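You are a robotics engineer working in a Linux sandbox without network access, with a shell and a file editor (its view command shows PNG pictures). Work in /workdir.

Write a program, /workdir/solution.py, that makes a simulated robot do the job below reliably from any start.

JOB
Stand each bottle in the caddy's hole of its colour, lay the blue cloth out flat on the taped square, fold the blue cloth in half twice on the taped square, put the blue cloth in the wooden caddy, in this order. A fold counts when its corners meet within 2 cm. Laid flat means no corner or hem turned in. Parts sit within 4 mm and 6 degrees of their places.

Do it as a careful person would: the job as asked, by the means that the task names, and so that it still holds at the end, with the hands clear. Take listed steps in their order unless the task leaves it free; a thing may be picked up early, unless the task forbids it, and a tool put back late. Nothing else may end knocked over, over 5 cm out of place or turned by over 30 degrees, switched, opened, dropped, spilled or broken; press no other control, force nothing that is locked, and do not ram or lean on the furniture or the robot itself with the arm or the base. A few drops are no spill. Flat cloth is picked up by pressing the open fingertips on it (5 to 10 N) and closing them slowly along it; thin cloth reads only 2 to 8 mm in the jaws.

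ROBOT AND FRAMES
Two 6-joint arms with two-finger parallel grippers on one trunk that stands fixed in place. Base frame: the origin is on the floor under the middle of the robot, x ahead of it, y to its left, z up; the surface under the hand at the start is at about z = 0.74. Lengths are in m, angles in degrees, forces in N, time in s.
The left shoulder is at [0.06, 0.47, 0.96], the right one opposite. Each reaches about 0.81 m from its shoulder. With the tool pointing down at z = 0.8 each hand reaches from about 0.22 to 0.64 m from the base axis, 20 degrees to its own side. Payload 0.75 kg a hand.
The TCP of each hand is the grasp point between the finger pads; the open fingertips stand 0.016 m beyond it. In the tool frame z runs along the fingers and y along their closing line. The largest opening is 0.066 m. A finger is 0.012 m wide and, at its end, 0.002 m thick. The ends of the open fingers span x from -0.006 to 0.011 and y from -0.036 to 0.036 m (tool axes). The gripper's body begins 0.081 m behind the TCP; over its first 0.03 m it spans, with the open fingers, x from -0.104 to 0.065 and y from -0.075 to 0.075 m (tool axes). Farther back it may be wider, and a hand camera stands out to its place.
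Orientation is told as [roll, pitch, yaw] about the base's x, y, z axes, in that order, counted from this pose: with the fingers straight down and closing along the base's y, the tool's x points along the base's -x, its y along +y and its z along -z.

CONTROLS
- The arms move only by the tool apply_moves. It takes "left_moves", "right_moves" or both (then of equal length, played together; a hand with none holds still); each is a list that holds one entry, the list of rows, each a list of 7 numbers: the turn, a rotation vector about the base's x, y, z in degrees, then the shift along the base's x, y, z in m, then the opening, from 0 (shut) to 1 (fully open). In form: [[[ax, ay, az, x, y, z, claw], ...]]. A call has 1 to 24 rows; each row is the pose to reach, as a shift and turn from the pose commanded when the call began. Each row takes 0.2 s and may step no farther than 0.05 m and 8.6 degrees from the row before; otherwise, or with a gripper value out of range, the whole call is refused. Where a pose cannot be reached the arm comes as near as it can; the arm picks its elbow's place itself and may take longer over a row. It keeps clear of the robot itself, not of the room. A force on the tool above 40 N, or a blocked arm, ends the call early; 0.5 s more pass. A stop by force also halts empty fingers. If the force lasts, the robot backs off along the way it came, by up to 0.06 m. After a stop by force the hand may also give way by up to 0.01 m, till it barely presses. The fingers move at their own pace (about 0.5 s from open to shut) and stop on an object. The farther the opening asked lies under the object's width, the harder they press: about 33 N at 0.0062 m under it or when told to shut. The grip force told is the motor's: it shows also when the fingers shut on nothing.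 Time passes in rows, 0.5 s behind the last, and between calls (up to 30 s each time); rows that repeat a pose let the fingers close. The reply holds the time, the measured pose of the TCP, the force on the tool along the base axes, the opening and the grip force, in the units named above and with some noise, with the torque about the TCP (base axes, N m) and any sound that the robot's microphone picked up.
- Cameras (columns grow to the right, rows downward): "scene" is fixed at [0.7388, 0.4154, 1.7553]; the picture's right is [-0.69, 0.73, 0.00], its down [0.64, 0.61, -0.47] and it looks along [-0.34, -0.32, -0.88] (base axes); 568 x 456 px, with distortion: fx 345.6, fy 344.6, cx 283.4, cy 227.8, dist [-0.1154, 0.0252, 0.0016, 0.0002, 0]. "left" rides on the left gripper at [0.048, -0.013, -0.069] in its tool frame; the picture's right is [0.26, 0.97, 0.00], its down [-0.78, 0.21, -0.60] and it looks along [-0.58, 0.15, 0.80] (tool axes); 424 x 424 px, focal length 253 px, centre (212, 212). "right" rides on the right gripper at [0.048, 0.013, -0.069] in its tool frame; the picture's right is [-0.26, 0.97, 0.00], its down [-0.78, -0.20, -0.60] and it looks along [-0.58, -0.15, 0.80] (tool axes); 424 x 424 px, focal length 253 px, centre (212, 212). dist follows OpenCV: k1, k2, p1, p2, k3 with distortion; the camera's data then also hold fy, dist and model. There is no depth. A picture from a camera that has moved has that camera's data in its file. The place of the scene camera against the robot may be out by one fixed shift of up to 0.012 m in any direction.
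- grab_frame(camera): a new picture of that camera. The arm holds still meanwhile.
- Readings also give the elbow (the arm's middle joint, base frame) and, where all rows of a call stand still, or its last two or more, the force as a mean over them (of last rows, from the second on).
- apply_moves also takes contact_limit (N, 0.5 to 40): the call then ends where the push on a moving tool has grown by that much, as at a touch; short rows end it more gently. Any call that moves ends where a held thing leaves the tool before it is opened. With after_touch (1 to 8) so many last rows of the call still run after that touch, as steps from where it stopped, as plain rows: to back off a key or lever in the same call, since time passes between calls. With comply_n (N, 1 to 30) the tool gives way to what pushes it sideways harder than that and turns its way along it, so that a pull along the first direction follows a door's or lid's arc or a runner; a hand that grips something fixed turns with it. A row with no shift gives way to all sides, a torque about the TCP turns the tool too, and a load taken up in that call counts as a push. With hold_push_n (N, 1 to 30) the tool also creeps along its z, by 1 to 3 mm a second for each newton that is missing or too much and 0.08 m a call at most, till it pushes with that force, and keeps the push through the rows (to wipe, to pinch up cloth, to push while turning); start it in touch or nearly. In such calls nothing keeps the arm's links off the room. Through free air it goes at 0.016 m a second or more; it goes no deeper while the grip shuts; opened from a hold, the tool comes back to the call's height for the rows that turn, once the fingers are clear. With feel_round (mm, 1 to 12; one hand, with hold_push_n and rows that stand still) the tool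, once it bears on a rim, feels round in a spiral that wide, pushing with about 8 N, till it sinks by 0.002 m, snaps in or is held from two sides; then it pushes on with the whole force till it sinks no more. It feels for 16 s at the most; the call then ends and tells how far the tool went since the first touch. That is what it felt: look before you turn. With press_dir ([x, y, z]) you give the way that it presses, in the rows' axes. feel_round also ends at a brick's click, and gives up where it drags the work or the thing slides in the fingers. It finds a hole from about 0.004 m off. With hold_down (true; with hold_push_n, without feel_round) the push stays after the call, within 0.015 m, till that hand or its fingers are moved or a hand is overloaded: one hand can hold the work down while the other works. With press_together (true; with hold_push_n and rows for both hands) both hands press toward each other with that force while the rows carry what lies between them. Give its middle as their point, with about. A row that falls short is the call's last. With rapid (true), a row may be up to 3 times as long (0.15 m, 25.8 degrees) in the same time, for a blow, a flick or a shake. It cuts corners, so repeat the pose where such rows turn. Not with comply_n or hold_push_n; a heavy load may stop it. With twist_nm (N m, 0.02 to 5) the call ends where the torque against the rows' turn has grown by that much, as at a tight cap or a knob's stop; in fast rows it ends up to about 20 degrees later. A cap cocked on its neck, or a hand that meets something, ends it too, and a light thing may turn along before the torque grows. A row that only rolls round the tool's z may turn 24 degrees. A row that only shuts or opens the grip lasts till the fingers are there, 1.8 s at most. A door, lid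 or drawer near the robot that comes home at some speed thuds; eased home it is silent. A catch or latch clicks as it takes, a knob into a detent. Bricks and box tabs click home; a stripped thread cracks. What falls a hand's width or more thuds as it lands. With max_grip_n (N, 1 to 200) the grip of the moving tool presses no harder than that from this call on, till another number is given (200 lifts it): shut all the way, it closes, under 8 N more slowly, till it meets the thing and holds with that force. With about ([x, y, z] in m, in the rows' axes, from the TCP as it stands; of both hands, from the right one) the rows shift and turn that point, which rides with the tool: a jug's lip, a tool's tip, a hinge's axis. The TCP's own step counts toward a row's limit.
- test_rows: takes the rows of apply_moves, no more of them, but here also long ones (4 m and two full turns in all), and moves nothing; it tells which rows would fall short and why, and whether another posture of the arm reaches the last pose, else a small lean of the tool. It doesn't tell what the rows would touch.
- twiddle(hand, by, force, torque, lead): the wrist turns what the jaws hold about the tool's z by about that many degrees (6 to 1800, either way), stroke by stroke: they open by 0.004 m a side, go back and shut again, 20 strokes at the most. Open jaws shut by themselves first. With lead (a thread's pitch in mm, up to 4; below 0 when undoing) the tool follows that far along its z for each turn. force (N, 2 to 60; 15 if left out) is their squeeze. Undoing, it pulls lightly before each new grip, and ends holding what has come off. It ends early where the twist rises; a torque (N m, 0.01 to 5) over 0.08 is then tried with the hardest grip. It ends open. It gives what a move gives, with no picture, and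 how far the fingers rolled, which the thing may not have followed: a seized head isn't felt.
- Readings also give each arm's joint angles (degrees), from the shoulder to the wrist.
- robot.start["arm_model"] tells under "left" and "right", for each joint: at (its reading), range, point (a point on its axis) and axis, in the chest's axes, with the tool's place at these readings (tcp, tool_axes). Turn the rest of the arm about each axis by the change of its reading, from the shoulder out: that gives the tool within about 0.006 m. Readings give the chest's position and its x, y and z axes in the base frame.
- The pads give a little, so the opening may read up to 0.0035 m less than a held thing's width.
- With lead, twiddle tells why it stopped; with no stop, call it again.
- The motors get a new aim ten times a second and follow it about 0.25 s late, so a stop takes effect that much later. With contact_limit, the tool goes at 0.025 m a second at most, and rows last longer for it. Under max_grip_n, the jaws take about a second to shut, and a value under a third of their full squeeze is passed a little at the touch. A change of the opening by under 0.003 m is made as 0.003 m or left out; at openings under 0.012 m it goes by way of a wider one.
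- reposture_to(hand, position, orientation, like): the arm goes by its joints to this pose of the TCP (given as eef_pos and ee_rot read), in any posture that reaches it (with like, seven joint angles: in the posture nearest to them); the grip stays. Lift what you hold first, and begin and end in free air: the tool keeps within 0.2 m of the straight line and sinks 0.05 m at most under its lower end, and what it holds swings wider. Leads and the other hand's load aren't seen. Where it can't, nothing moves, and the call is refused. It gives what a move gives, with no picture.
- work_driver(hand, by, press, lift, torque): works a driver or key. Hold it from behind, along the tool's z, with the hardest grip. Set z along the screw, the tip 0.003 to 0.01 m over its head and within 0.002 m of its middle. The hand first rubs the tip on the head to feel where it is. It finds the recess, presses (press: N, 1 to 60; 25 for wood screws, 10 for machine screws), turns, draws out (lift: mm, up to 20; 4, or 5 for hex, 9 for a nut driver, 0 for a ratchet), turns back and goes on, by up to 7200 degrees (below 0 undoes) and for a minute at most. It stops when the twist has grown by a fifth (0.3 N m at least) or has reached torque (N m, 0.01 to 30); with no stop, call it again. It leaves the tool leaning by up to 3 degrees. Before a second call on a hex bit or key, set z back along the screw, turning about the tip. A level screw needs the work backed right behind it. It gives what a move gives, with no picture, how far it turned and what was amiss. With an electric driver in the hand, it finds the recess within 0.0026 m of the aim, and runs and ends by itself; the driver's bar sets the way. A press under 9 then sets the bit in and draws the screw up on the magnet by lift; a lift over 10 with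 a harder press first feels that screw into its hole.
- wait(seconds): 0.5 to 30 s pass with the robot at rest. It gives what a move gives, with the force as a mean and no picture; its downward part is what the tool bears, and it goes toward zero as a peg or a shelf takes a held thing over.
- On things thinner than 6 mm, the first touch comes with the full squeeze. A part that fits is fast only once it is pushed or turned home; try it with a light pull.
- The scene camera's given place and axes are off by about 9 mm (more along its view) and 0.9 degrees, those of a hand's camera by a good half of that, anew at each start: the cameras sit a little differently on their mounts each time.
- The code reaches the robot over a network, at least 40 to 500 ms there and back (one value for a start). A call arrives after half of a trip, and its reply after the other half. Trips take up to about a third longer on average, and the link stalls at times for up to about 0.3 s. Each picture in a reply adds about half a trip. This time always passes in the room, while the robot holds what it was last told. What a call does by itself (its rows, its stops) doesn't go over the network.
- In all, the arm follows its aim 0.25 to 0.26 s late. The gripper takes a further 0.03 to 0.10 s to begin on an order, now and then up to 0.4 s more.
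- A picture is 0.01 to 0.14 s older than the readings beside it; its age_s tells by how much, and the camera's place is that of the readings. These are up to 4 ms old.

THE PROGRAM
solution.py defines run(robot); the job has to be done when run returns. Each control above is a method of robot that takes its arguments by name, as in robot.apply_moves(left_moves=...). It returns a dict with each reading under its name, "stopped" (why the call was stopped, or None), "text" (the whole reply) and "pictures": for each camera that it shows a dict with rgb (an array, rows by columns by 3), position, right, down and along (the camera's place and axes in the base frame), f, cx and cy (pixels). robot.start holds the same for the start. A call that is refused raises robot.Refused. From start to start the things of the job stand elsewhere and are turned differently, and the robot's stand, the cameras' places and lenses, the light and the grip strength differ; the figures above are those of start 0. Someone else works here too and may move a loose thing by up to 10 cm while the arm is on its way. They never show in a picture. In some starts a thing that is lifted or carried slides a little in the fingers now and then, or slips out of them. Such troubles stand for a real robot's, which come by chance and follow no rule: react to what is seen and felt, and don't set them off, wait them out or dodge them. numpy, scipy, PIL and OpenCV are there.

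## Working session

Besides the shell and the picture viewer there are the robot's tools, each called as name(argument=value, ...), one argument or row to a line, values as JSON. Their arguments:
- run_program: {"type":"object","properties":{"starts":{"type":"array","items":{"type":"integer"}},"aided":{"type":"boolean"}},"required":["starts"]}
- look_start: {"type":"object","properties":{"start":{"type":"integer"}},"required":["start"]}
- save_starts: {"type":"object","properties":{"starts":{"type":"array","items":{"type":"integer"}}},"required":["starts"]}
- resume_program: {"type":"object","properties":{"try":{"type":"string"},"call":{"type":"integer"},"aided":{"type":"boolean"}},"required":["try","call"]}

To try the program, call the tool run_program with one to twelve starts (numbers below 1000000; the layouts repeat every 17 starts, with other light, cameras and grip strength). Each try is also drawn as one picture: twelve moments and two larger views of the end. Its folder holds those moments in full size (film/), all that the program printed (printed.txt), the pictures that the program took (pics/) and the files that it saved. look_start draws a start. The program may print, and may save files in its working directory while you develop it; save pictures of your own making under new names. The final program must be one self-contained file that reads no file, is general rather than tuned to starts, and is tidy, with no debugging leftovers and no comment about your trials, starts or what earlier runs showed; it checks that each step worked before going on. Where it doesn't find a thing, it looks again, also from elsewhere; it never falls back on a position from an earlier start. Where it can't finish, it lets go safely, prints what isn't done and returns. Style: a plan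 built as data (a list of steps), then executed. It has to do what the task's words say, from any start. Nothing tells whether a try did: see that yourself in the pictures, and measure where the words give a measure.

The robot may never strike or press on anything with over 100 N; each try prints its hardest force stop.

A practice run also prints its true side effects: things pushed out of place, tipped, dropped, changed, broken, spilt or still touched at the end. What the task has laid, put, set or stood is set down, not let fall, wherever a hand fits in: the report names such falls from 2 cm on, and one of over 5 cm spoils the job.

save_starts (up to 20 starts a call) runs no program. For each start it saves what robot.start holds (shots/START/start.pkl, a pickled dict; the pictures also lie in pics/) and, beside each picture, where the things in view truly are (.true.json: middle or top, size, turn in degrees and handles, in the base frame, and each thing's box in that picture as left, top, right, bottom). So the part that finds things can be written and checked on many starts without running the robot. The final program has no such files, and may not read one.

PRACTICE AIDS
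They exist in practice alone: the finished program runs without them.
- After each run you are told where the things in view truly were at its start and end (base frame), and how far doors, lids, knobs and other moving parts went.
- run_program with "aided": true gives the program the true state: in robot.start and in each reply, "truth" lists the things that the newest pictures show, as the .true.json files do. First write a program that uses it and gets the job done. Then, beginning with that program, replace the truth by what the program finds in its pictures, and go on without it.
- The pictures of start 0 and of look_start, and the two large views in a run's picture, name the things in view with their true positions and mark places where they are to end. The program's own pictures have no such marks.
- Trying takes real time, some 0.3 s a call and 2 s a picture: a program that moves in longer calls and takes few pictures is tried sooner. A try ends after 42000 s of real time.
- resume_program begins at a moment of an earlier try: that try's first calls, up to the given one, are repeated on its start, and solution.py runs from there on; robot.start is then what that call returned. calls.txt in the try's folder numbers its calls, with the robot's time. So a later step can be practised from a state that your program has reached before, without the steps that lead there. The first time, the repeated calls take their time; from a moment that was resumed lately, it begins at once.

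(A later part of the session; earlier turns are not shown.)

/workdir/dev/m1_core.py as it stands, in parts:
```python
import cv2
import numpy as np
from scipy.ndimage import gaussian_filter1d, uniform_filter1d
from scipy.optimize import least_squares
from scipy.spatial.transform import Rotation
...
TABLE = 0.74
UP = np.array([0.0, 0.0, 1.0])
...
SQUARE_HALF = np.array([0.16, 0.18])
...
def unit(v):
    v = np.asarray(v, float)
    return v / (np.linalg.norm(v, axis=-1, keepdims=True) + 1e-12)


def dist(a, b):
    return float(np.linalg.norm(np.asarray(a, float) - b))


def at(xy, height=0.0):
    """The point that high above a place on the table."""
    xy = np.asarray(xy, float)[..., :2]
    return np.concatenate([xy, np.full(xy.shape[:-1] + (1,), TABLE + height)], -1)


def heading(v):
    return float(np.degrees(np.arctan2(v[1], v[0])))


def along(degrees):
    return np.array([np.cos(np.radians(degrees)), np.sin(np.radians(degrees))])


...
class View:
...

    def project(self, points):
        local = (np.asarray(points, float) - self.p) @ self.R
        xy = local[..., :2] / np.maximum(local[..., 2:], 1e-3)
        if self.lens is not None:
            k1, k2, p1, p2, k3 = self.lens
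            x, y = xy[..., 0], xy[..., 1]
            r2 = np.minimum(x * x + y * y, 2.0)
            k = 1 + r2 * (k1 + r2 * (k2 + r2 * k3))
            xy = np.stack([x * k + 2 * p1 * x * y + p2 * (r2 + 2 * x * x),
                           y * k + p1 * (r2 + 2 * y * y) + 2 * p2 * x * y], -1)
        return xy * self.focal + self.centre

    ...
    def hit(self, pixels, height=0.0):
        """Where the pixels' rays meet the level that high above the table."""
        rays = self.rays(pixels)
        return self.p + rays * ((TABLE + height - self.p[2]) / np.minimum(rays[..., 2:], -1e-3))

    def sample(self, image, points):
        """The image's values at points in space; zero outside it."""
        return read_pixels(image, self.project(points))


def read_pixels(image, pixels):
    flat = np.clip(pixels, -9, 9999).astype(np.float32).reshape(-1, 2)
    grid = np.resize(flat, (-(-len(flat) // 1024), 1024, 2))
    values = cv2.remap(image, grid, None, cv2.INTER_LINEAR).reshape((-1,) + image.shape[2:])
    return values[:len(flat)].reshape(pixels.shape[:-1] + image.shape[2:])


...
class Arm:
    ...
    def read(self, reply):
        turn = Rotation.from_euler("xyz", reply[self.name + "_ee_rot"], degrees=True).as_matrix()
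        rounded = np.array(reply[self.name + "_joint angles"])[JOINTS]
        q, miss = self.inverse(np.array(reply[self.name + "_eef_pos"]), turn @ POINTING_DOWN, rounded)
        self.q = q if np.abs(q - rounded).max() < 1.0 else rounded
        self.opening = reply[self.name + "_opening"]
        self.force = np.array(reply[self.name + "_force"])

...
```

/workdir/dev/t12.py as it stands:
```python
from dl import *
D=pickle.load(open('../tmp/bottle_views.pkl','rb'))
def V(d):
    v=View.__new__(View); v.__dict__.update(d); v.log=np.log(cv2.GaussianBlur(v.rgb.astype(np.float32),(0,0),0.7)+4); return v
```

View /workdir/tmp/a.png

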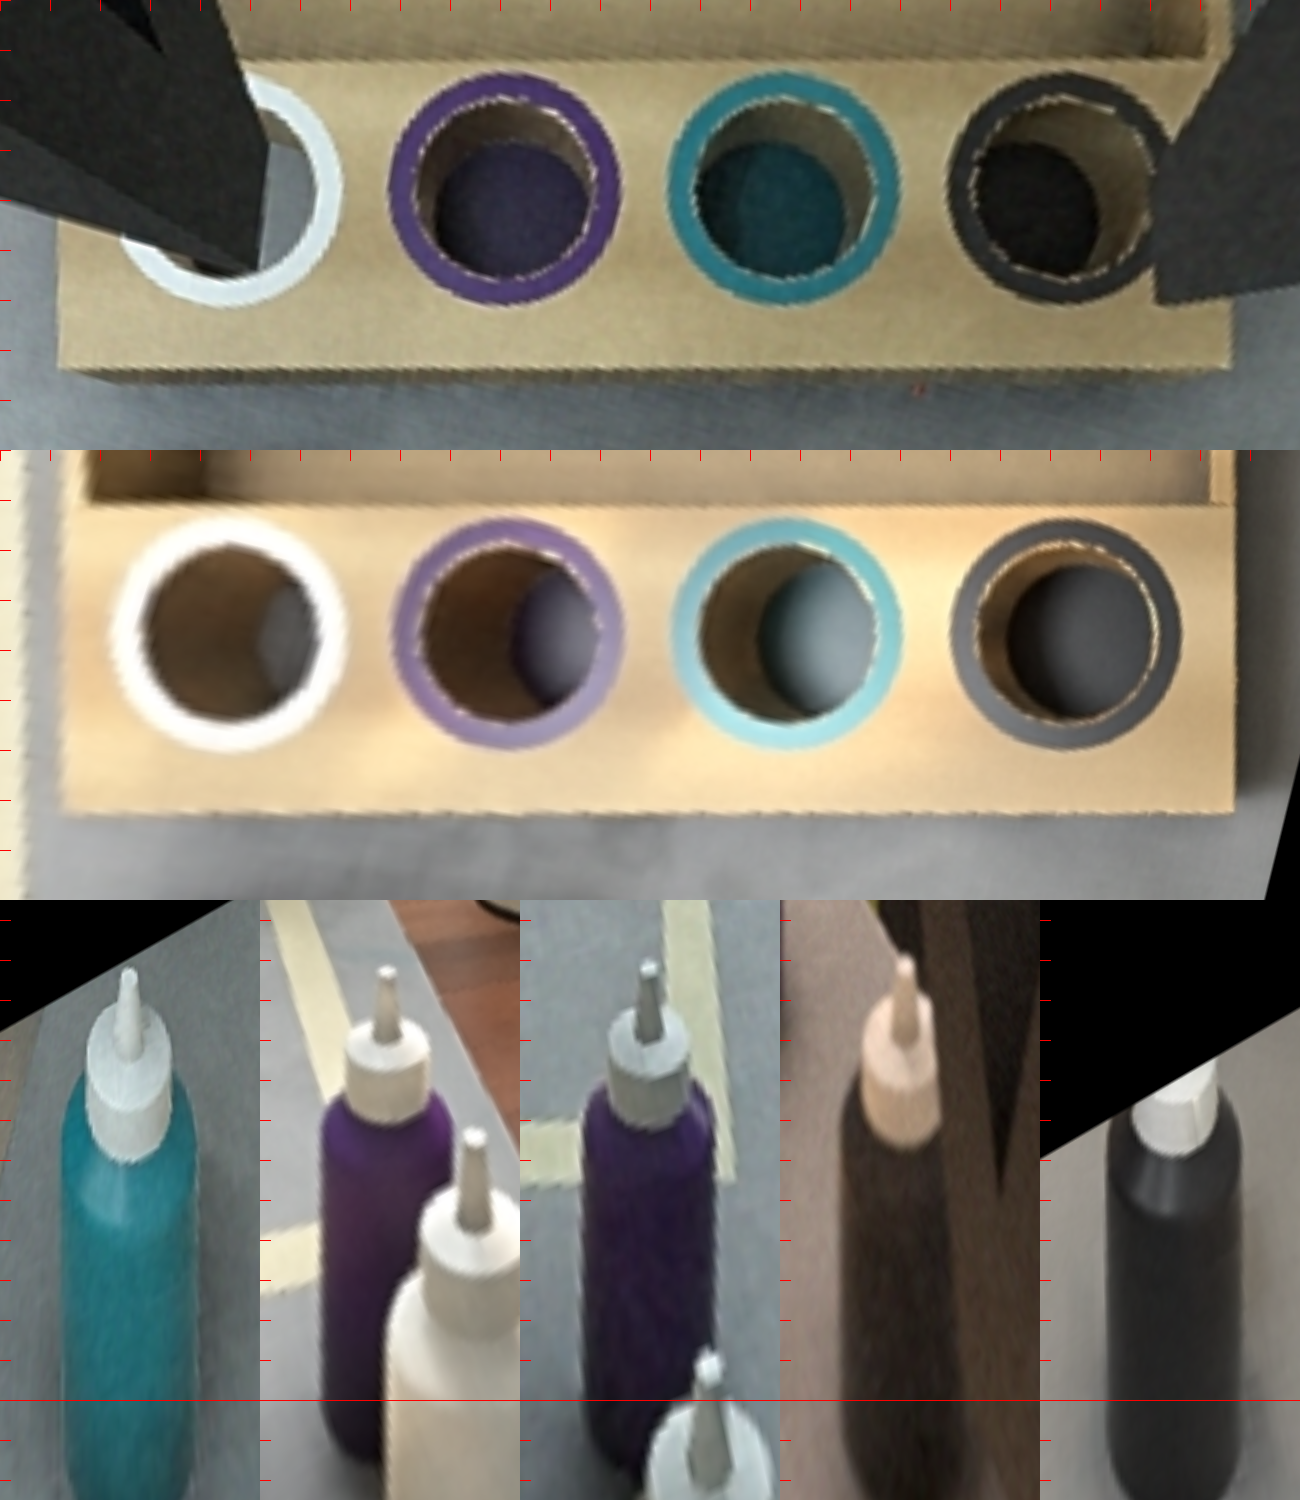

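```bash
cd /workdir/dev; git mv -k x y 2>/dev/null; mv m2_cloth.py m4_cloth.py; cat > m2_see_bottles.py <<'EOF'
# ---------------------------------------------------------------- seeing the bottles and the caddy

COLOURS = ("white", "violet", "teal", "black")
BOTTLE_RADIUS, SHOULDER = 0.017, 0.066
CAP_RADIUS, CAP_FOOT, CAP_TOP, BOTTLE_HEIGHT = 0.0105, 0.074, 0.086, 0.108
RIM, CADDY_FLOOR = 0.032, 0.005
RING_RADIUS, HOLE_PITCH = 0.0235, 0.0557
TRAY_OFFSET, TRAY_HALF = 0.1105, np.array([0.0845, 0.113])
COMPASS = np.array([along(angle) for angle in range(0, 360, 15)])


def grid(centre, reach, step):
    run = np.arange(-reach, reach + step / 2, step)
    return np.asarray(centre, float)[:2] + np.stack(np.meshgrid(run, run, indexing="ij"), -1).reshape(-1, 2)


def peaks(places, scores, least, apart):
    """The best scoring places, no two of them nearer than apart."""
    found, scores = [], scores.copy()
    while scores.max() > least and len(found) < 12:
        found.append(places[scores.argmax()])
        scores[np.linalg.norm(places - found[-1], axis=1) < apart] = -9
    return found


def climb(score, place, steps):
    """The place near by that scores best, and its score."""
    for step in steps:
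        places = grid(place, 3 * step, step)
        scores = score(places)
        place = places[scores.argmax()]
    return place, scores.max()


def colour_misfits(shade):
    """How unlike each of COLOURS a shade is, given as its logarithm against white."""
    red, green, blue = shade
    tint = np.array([(red + blue) / 2 - green, blue - red])
    light = np.mean(shade)
    return np.array([np.hypot(*tint) + max(0.0, -0.45 - light),
                     2 * max(0.0, 0.25 - tint[0]) + max(0.0, 0.05 - tint[1]),
                     2 * max(0.0, tint[0] + 0.15) + max(0.0, 0.3 - tint[1]),
                     np.hypot(*tint) + max(0.0, light + 1.0)])


def drum_outline(view, places, radius, low, high):
    """Points on the outline of upright drums as the camera sees them, and their outward directions."""
    away = unit(places - view.p[:2])[:, None]
    ways = COMPASS[:, :1] * away + COMPASS[:, 1:] * away[..., ::-1] * [-1, 1]
    top = ((places[:, None] - view.p[:2]) * ways).sum(-1) + radius > 0
    shares = np.linspace(0.1, 0.9, 4)
    ways = np.concatenate([ways, np.repeat(ways[:, [6, 18]], len(shares), 1)], 1)
    heights = np.concatenate([top, np.broadcast_to(np.tile(shares, 2), (len(places), 2 * len(shares)))], 1)
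    points = at(places[:, None] + radius * ways)
    points[..., 2] += low + (high - low) * heights
    return points, np.concatenate([ways, 0 * ways[..., :1]], -1)


def edge_strength(view, points, ways, gap, full):
    """Summed over the seen points: the contrast across an outline, 1 where it reaches full; and their number."""
    image = np.dstack([view.log, view.clear])
    inner, outer = view.sample(image, points - gap * ways), view.sample(image, points + gap * ways)
    seen = np.minimum(inner[..., 3], outer[..., 3]) > 0.99
    return (np.tanh(np.abs(inner - outer)[..., :3].max(-1) / full) * seen).sum(-1), seen.sum(-1)


def bottle_score(views, places, floor=0.0, gap=0.002, full=0.25):
    """From 0 to 1: how well the views show a bottle standing at each of the places."""
    edges, counted, bright, caps = 0, 0, 0, 0
    for view in views:
        points, ways = drum_outline(view, places, BOTTLE_RADIUS, floor if floor < 0.001 else RIM, floor + SHOULDER)
        strength, seen = edge_strength(view, points, ways, gap, full)
        edges, counted = edges + strength, counted + seen
        cap = view.sample(np.dstack([view.log.min(2), view.clear]), at(places[:, None] + 0.007 * COMPASS[::3], floor + CAP_TOP))
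        seen = cap[..., 1] > 0.99
        bright = bright + (np.clip((cap[..., 0] - view.grey.min()) / 0.25, -1, 1) * seen).sum(-1)
        caps = caps + seen.sum(-1)
    return (edges / (counted + 6) + bright / (caps + 1)) / 2


def bottle_shade(views, place, floor=0.0):
    """The colour of a bottle's body against that of its white cap."""
    shades = []
    for view in views:
        image = np.dstack([view.log, view.clear])
        cap = view.sample(image, at(place + 0.007 * COMPASS, floor + CAP_TOP))
        facing = COMPASS[COMPASS @ unit(view.p[:2] - place) > 0.3]
        body = view.sample(image, at(place + 0.015 * facing, floor + SHOULDER + 0.001))
        cap, body = cap[cap[:, 3] > 0.99], body[body[:, 3] > 0.99]
        if len(cap) > 8 and len(body) > 4:
            shades.append(np.median(body, 0)[:3] - np.median(cap, 0)[:3])
    return np.median(shades, 0) if shades else None


def find_bottles(views, centre, reach, floor=0.0):
    """Colour: place, for the bottles that the views show standing near the centre."""
    places = grid(centre, reach, 0.004)
    rough = np.concatenate([bottle_score(views, part, floor, 0.004) for part in np.array_split(places, 1 + len(places) // 2000)])
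    rated = []
    for place in peaks(places, rough, 0.5, 0.025):
        place, _ = climb(lambda near: bottle_score(views, near, floor, 0.0012, 0.6), place, (0.0015, 0.0004))
        score, shade = bottle_score(views, place[None], floor)[0], bottle_shade(views, place, floor)
        if shade is not None:
            misfits = colour_misfits(shade)
            rated.append((score - misfits.min() / 2, COLOURS[misfits.argmin()], place))
    found = {}
    for score, colour, place in sorted(rated, key=lambda entry: -entry[0]):
        if score > 0.6 and colour not in found and all(dist(place, other) > 0.03 for other in found.values()):
            found[colour] = place
    return found


def ring_score(views, places, gap=0.002, full=0.2):
    """From 0 to 1: how well the views show a ring with bare wood around it at each of the places."""
    total, counted = 0, 0
    for view in views:
        image = np.dstack([view.log[..., 0] - view.log[..., 2], view.clear])
        inner, outer = (view.sample(image, at(places[..., None, :] + (RING_RADIUS + s) * COMPASS, RIM)) for s in (-gap, gap))
        seen = np.minimum(inner[..., 1], outer[..., 1]) > 0.99
        total = total + (np.tanh((outer[..., 0] - inner[..., 0]) / full) * seen).sum(-1)
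        counted = counted + seen.sum(-1)
    return total / (counted + 4)


class Caddy:
    """The caddy by the middle of its row of holes, the heading from there to its tray, and the holes' colours."""

    def __init__(self, middle, yaw, colours=None):
        self.middle, self.yaw, self.colours = middle, yaw, colours
        self.row = (np.arange(4)[:, None] - 1.5) * HOLE_PITCH * along(yaw + 90)
        self.holes = middle + self.row
        self.tray = middle + TRAY_OFFSET * along(yaw)

    def hole(self, colour):
        return self.holes[self.colours.index(colour)]

    def score(self, views, middles=None, gap=0.002, full=0.2):
        middles = self.middle[None] if middles is None else middles
        return np.sort(ring_score(views, middles[:, None] + self.row, gap, full), 1)[:, 1:].mean(1)

    def refined(self, views, steps=(0.0012, 0.0003), turns=(-0.6, -0.3, 0, 0.3, 0.6)):
        fits = []
        for yaw in self.yaw + np.array(turns):
            turned = Caddy(self.middle, yaw)
            fits.append((*climb(lambda near: turned.score(views, near, 0.001, 0.6), self.middle, steps), yaw))
        middle, _, yaw = max(fits, key=lambda fit: fit[1])
        return Caddy(middle, yaw, self.colours)

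    def read_colours(self, views):
        shades = np.zeros((4, 3))
        for k, hole in enumerate(self.holes):
            ring = np.concatenate([view.sample(np.dstack([view.log - view.grey - 0.3, view.clear]),
                                               at(hole + (RING_RADIUS - 0.0025) * COMPASS, RIM)) for view in views])
            if (ring[:, 3] > 0.99).any():
                shades[k] = np.median(ring[ring[:, 3] > 0.99, :3], 0)
        misfits = np.array([colour_misfits(shade) for shade in shades])
        self.colours = [COLOURS[k] for k in linear_sum_assignment(misfits)[1]]


def find_caddy(views, centre, reach):
    """The caddy, if the views show its rings near the centre."""
    places = grid(centre, reach, 0.003)
    rough = np.concatenate([ring_score(views, part, 0.003) for part in np.array_split(places, 1 + len(places) // 4000)])
    rings = [climb(lambda near: ring_score(views, near), ring, (0.001,))[0] for ring in peaks(places, rough, 0.35, 0.03)]
    guesses = []
    for first, second in permutations(rings, 2):
        steps = round(dist(first, second) / HOLE_PITCH)
        if 1 <= steps <= 3 and abs(dist(first, second) - steps * HOLE_PITCH) < 0.005:
            guesses += [Caddy(first + (1.5 - k) * HOLE_PITCH * unit(second - first), heading(second - first) - 90)
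                        for k in range(4 - steps)]

    def rating(caddy):
        tray = np.concatenate([view.sample(view.log[..., 0] - view.log[..., 2] - view.grey[0] + view.grey[2],
                                           at(grid(caddy.tray, 0.06, 0.02), CADDY_FLOOR)) for view in views])
        return ring_score(views, caddy.holes).mean() + 0.3 * np.mean(tray > 0.25)

    caddy = max(guesses, key=rating, default=None)
    if caddy is None or caddy.score(views)[0] < 0.4:
        return None
    return caddy.refined(views, turns=np.arange(-1.5, 1.6, 0.5)).refined(views, (0.0003,))
EOF
python3 - <<'EOF'
s=open('m1_core.py').read()
s=s.replace('''import cv2
import numpy as np
''','''from functools import cached_property
from itertools import combinations, permutations, product

import cv2
import numpy as np
''').replace("from scipy.optimize import least_squares","from scipy.optimize import least_squares, linear_sum_assignment")
s=s.replace('''    def project(self, points):''','''    @cached_property
    def grey(self):
        """The colour of the bare table, as a logarithm."""
        pixels = np.stack(np.meshgrid(*[np.arange(2, size, 5.0) for size in self.rgb.shape[1::-1]]), -1).reshape(-1, 2)
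        places, shades = self.hit(pixels), read_pixels(self.log, pixels)
        bare = ((read_pixels(self.clear, pixels) > 0.99) & (np.ptp(shades, axis=1) < 0.4)
                & (places[:, 0] > -SQUARE_HALF[0] - 0.03) & (np.linalg.norm(places - self.p * [1, 1, 0] - TABLE * UP, axis=1) < 0.4))
        return np.median(shades[bare], 0) if bare.sum() > 50 else np.full(3, np.median(shades))

    def project(self, points):''')
open('m1_core.py','w').write(s)
EOF
cat > t13.py <<'EOF'
from t12 import *
import time
for st,d in D.items():
    vs=[V(x) for x in d['views']]
    for ks in ((0,),(2,3),(8,9),(5,6)):
        views=[vs[k] for k in ks]; t=time.time()
        f=find_bottles(views,(-0.05,-0.4),0.24); t1=time.time()-t
        c=find_caddy(views,(0,-0.35),0.2); 
        if c: c.read_colours(views)
        print(st,ks,f'{t1:.1f} {time.time()-t-t1:.1f}',' '.join(f"{k[0]}:"+(f"{np.round((f[k]-d['bottles'][k])*1000,1)}"+f"{bottle_score(views,f[k][None])[0]:.2f}" if k in f else f"--({bottle_score(views,d['bottles'][k][None])[0]:.2f})") for k in COLOURS).replace('  ',' '),'|',c and (np.round((c.middle-[-0.0675,-0.35])*1000,1).tolist(),round(float(c.yaw),1),''.join(x[0] for x in c.colours),round(float(c.score(views)[0]),2)))
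EOF
python3 t13.py
```

```text
0 (0,) 0.8 0.2 w:[-1.2 1.6]0.70 v:[-0.7 5.2]0.75 t:[-2.2 2.5]0.77 b:[-2.  3.6]0.81 | ([-0.2, 2.6], 0.3, 'btvw', 0.7)
0 (2, 3) 1.3 0.3 w:[3.2 4.1]0.77 v:[1. 0.9]0.81 t:[1.5 3.6]0.80 b:[-0.5 2.9]0.78 | ([2.1, 0.2], 0.2, 'btvw', 0.79)
0 (8, 9) 1.2 0.2 w:[133.5 300.9]0.64 v:[-0.1 2.8]0.84 t:[-0.6 -0.4]0.84 b:[-1.4 2.5]0.91 | ([0.7, 1.6], 0.3, 'btvw', 0.84)
0 (5, 6) 1.1 0.3 w:[2. 0.9]0.77 v:[0.6 3.5]0.84 t:[0.7 0.4]0.86 b:[0.1 2.1]0.82 | ([1.5, 0.8], 0.0, 'btvw', 0.84)
1 (0,) 0.2 0.1 w:--(0.00) v:--(0.00) t:--(0.00) b:--(0.00) | None
1 (2, 3) 0.4 0.2 w:--(0.00) v:--(0.00) t:--(0.00) b:--(0.00) | None
1 (8, 9) 0.4 0.2 w:--(0.00) v:--(0.00) t:--(0.00) b:--(0.00) | None
1 (5, 6) 0.4 0.2 w:--(0.00) v:--(0.00) t:--(0.00) b:--(0.00) | None
2 (0,) 0.6 0.1 w:[0.6 2.1]0.80 v:[1.2 2.2]0.77 t:[1. 1.3]0.78 b:[0.6 1.9]0.80 | ([1.1, 56.9], 0.0, 'tvwb', 0.76)
2 (2, 3) 1.0 0.3 w:[0.6 1.7]0.67 v:[0.9 0.7]0.82 t:[0.9 2. ]0.77 b:[1. 1.9]0.74 | ([1.1, 1.2], 0.0, 'btvw', 0.82)
2 (8, 9) 1.1 0.3 w:[-0.1 1.5]0.84 v:[1. 2.5]0.81 t:[0.6 1.2]0.85 b:[0.6 0.5]0.69 | ([0.5, 1.5], 0.0, 'btvw', 0.87)
2 (5, 6) 1.1 0.3 w:[-0.1 1.7]0.65 v:[-0.3 2.1]0.74 t:[0.2 1.3]0.82 b:[1.4 0.9]0.71 | ([0.5, 0.8], 0.0, 'btvw', 0.86)
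3 (0,) 0.5 0.1 w:[0. 1.3]0.82 v:--(0.27) t:[-0.1 0. ]0.79 b:[0.1 0.9]0.82 | ([0.5, 0.6], 0.0, 'btvw', 0.78)
3 (2, 3) 1.1 0.2 w:[0.5 2. ]0.84 v:[0.6 1.2]0.80 t:[1.4 0.4]0.84 b:[-0.1 2. ]0.81 | ([0.8, 0.8], 0.3, 'btvw', 0.82)
3 (8, 9) 1.1 0.3 w:[-0.2 1.2]0.88 v:[-0.1 1.9]0.81 t:[0.3 0.4]0.84 b:[-0.5 1.6]0.90 | ([-0.1, 1.1], 0.0, 'btvw', 0.87)
3 (5, 6) 1.1 0.2 w:[0.1 1.1]0.73 v:[-0.1 2.5]0.78 t:[-0.5 1. ]0.75 b:[-0.3 2.6]0.75 | ([0.5, 1.1], -0.5, 'btvw', 0.88)
4 (0,) 0.6 0.1 w:[-0.4 1.5]0.82 v:[-1.  1.9]0.81 t:--(0.34) b:[-0.4 0.6]0.84 | ([-0.5, -54.8], -0.8, 'wbtv', 0.54)
4 (2, 3) 1.1 0.2 w:[1.1 1.3]0.70 v:[0.5 1.5]0.83 t:[1.4 1. ]0.72 b:[0.6 0.2]0.73 | ([1.2, 56.2], 0.3, 'tvwb', 0.79)
4 (8, 9) 1.1 0.3 w:[0.4 1.3]0.83 v:[0.1 2.9]0.82 t:[ 1. -0.1]0.65 b:[0.2 1.3]0.90 | ([0.7, 1.9], 0.5, 'btvw', 0.85)
4 (5, 6) 1.2 0.3 w:[0.8 1.1]0.76 v:[1.3 4.6]0.81 t:--(0.00) b:[0.6 1.6]0.72 | ([0.9, 0.5], 0.0, 'btvw', 0.83)
5 (0,) 0.6 0.1 w:[5.4 1.1]0.80 v:[5.9 2. ]0.77 t:[2. 2.]0.78 b:[5.5 1.4]0.74 | ([6.5, 56.9], 0.3, 'tvwb', 0.74)
5 (2, 3) 1.1 0.2 w:[-0.6 5.7]0.71 v:[5.1 4.5]0.78 t:[2.7 2. ]0.71 b:[1.5 4. ]0.66 | ([1.1, 0.5], 0.0, 'btvw', 0.78)
5 (8, 9) 1.1 0.3 w:[1. 1.5]0.78 v:[3. 1.2]0.79 t:[2. 2.4]0.87 b:[0.9 2.1]0.84 | ([2.1, 1.5], 0.0, 'btvw', 0.86)
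5 (5, 6) 1.1 0.3 w:[139.1 294.3]0.63 v:--(0.68) t:[-0.5 4.2]0.84 b:[89.9 22.5]0.78 | ([0.8, 1.4], -0.3, 'btvw', 0.85)
6 (0,) 0.2 0.1 w:--(0.00) v:--(0.00) t:--(0.00) b:--(0.00) | None
6 (2, 3) 0.4 0.2 w:--(0.00) v:--(0.00) t:--(0.00) b:--(0.00) | None
6 (8, 9) 0.4 0.2 w:--(0.00) v:--(0.00) t:--(0.00) b:--(0.00) | None
6 (5, 6) 0.4 0.2 w:--(0.00) v:--(0.00) t:--(0.00) b:--(0.00) | None
7 (0,) 0.5 0.1 w:[-2.3 -1.4]0.84 v:[-2.5 -0.5]0.83 t:--(0.25) b:[-2.1 -1.4]0.83 | ([-2.5, -57.1], -1.2, 'wbtv', 0.58)
7 (2, 3) 1.1 0.2 w:[0.6 0.9]0.75 v:[1.1 1. ]0.81 t:[-2.7 0.2]0.73 b:[0.1 0.5]0.81 | ([1.5, 0.1], 0.0, 'btvw', 0.82)
7 (8, 9) 1.1 0.2 w:[ 0.6 -0.6]0.91 v:[0.4 1.4]0.85 t:--(0.38) b:[ 0.7 -0.6]0.91 | ([0.5, -0.5], 0.0, 'btvw', 0.87)
7 (5, 6) 1.1 0.2 w:[1. 0.7]0.70 v:[0.1 3.7]0.74 t:--(0.00) b:[0.4 1.9]0.77 | ([0.7, 0.8], -0.1, 'btvw', 0.87)
8 (0,) 0.5 0.1 w:[2.7 2.1]0.80 v:--(0.51) t:[4.1 3.5]0.78 b:[3.5 0.9]0.82 | ([3.8, 57.2], 0.3, 'tvwb', 0.75)
8 (2, 3) 1.2 0.3 w:[0.9 1.4]0.80 v:[1.1 0.9]0.82 t:[1.9 1.6]0.78 b:[2. 0.9]0.73 | ([1.3, 1.0], 0.1, 'btvw', 0.81)
8 (8, 9) 1.1 0.3 w:[0.9 3.1]0.89 v:[1.5 3.4]0.85 t:[0.9 2. ]0.85 b:[1.6 1.6]0.84 | ([1.4, 2.3], 0.0, 'btvw', 0.86)
8 (5, 6) 1.1 0.3 w:[-0.1 5.3]0.66 v:[-0.4 2.9]0.69 t:[0.1 1.3]0.86 b:--(0.14) | ([0.5, 0.8], 0.0, 'btvw', 0.85)
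9 (0,) 0.5 0.1 w:[0.2 2. ]0.82 v:[1. 0.5]0.75 t:--(0.30) b:[0. 0.4]0.84 | ([1.1, 55.5], -0.0, 'tbvw', 0.73)
9 (2, 3) 0.7 0.3 w:[1.4 0.9]0.72 v:[-0.5 2.4]0.79 t:[-1.5 0.5]0.78 b:[0.4 0.4]0.70 | ([1.2, 0.3], -0.0, 'btvw', 0.81)
9 (8, 9) 1.0 0.4 w:[1. 0.1]0.85 v:[ 1. -0.3]0.84 t:[ 0.7 -1. ]0.72 b:[ 0.8 -0.4]0.87 | ([1.1, -0.4], 0.3, 'btvw', 0.85)
9 (5, 6) 1.4 0.3 w:[0.6 2. ]0.76 v:[0.2 4.5]0.66 t:--(0.00) b:[-0.4 1.8]0.74 | ([0.5, 1.1], -0.2, 'btvw', 0.83)
11 (0,) 0.7 0.2 w:[-81.6 329.9]0.65 v:--(0.00) t:[-2.6 2. ]0.80 b:[-2.  1.4]0.80 | ([-1.6, 56.2], 0.0, 'tbvw', 0.72)
11 (2, 3) 1.5 0.4 w:[1.9 0.9]0.64 v:[1.5 0.5]0.79 t:--(0.58) b:[-0.2 1. ]0.75 | ([1.9, 0.2], 0.5, 'btvw', 0.77)
11 (8, 9) 1.5 0.4 w:[-81. 308.3]0.69 v:[0. 1.9]0.82 t:[ 0.6 -0.9]0.85 b:[0.3 1. ]0.87 | ([0.5, 0.8], 0.2, 'btvw', 0.84)
11 (5, 6) 1.5 0.4 w:[-47.9 329.6]0.64 v:[1.3 3.7]0.76 t:[0.6 0.1]0.86 b:[0.5 2.4]0.77 | ([1.5, 0.8], 0.0, 'btvw', 0.82)
16 (0,) 0.3 0.1 w:--(0.00) v:--(0.00) t:--(0.07) b:--(0.00) | None
16 (2, 3) 0.6 0.2 w:[361.6 181.4]0.60 v:--(0.00) t:--(0.00) b:--(0.00) | None
16 (8, 9) 0.5 0.2 w:--(0.00) v:--(0.00) t:--(0.00) b:--(0.00) | None
16 (5, 6) 0.5 0.2 w:--(0.00) v:--(0.00) t:--(0.00) b:--(0.00) | None
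```

```bash
cd /workdir; ls -la dev; ls runs | tail -20; wc -l dev/*.py
```

```text
total 176
drwxr-xr-x 2 agent agent  4096 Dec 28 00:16 .
drwxr-xr-x 8 agent agent  4096 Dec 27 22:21 ..
-rw-r--r-- 1 agent agent   346 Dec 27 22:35 build.py
-rw-r--r-- 1 agent agent  4573 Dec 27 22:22 cam.py
-rw-r--r-- 1 agent agent  3133 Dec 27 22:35 devlog.py
-rw-r--r-- 1 agent agent  2721 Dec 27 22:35 dl.py
-rw-r--r-- 1 agent agent  1697 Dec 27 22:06 e1.py
-rw-r--r-- 1 agent agent  1853 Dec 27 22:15 e2.py
-rw-r--r-- 1 agent agent  4264 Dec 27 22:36 e5.py
-rw-r--r-- 1 agent agent  1962 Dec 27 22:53 e6.py
-rw-r--r-- 1 agent agent  1577 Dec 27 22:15 kin.py
-rw-r--r-- 1 agent agent  4952 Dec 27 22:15 lib0.py
-rw-r--r-- 1 agent agent 28884 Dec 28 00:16 m1_core.py
-rw-r--r-- 1 agent agent  9174 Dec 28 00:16 m2_see_bottles.py
-rw-r--r-- 1 agent agent  1353 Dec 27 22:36 m4_cloth.py
-rw-r--r-- 1 agent agent  2947 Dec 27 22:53 mock.py
-rw-r--r-- 1 agent agent   981 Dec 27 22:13 sheet.py
-rw-r--r-- 1 agent agent   879 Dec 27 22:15 t1.py
-rw-r--r-- 1 agent agent   987 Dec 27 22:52 t10.py
-rw-r--r-- 1 agent agent  1079 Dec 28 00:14 t11.py
-rw-r--r-- 1 agent agent   206 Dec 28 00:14 t12.py
-rw-r--r-- 1 agent agent   751 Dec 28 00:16 t13.py
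-rw-r--r-- 1 agent agent  1206 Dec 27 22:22 t2.py
-rw-r--r-- 1 agent agent  2456 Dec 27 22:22 t3.py
-rw-r--r-- 1 agent agent   942 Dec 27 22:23 t4.py
-rw-r--r-- 1 agent agent   846 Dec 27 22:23 t5.py
-rw-r--r-- 1 agent agent  5062 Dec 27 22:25 t6.py
-rw-r--r-- 1 agent agent  2052 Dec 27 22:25 t7.py
-rw-r--r-- 1 agent agent  1723 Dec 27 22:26 t8.py
-rw-r--r-- 1 agent agent  1092 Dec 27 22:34 t9.py
-rw-r--r-- 1 agent agent  3806 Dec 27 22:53 x0.py
005_start0
005_start1
005_start10
005_start11
005_start12
005_start2
005_start3
005_start4
005_start5
005_start6
005_start7
005_start8
006_start0
006_start1
006_start2
006_start3
006_start4
006_start5
006_start6
006_start7
    7 dev/build.py
   85 dev/cam.py
   68 dev/devlog.py
   41 dev/dl.py
   27 dev/e1.py
   22 dev/e2.py
   67 dev/e5.py
   30 dev/e6.py
   34 dev/kin.py
  102 dev/lib0.py
  630 dev/m1_core.py
  180 dev/m2_see_bottles.py
   35 dev/m4_cloth.py
   47 dev/mock.py
   15 dev/sheet.py
   16 dev/t1.py
   18 dev/t10.py
   23 dev/t11.py
    4 dev/t12.py
   10 dev/t13.py
   23 dev/t2.py
   53 dev/t3.py
   21 dev/t4.py
   18 dev/t5.py
   91 dev/t6.py
   41 dev/t7.py
   31 dev/t8.py
   19 dev/t9.py
   66 dev/x0.py
 1824 total
```

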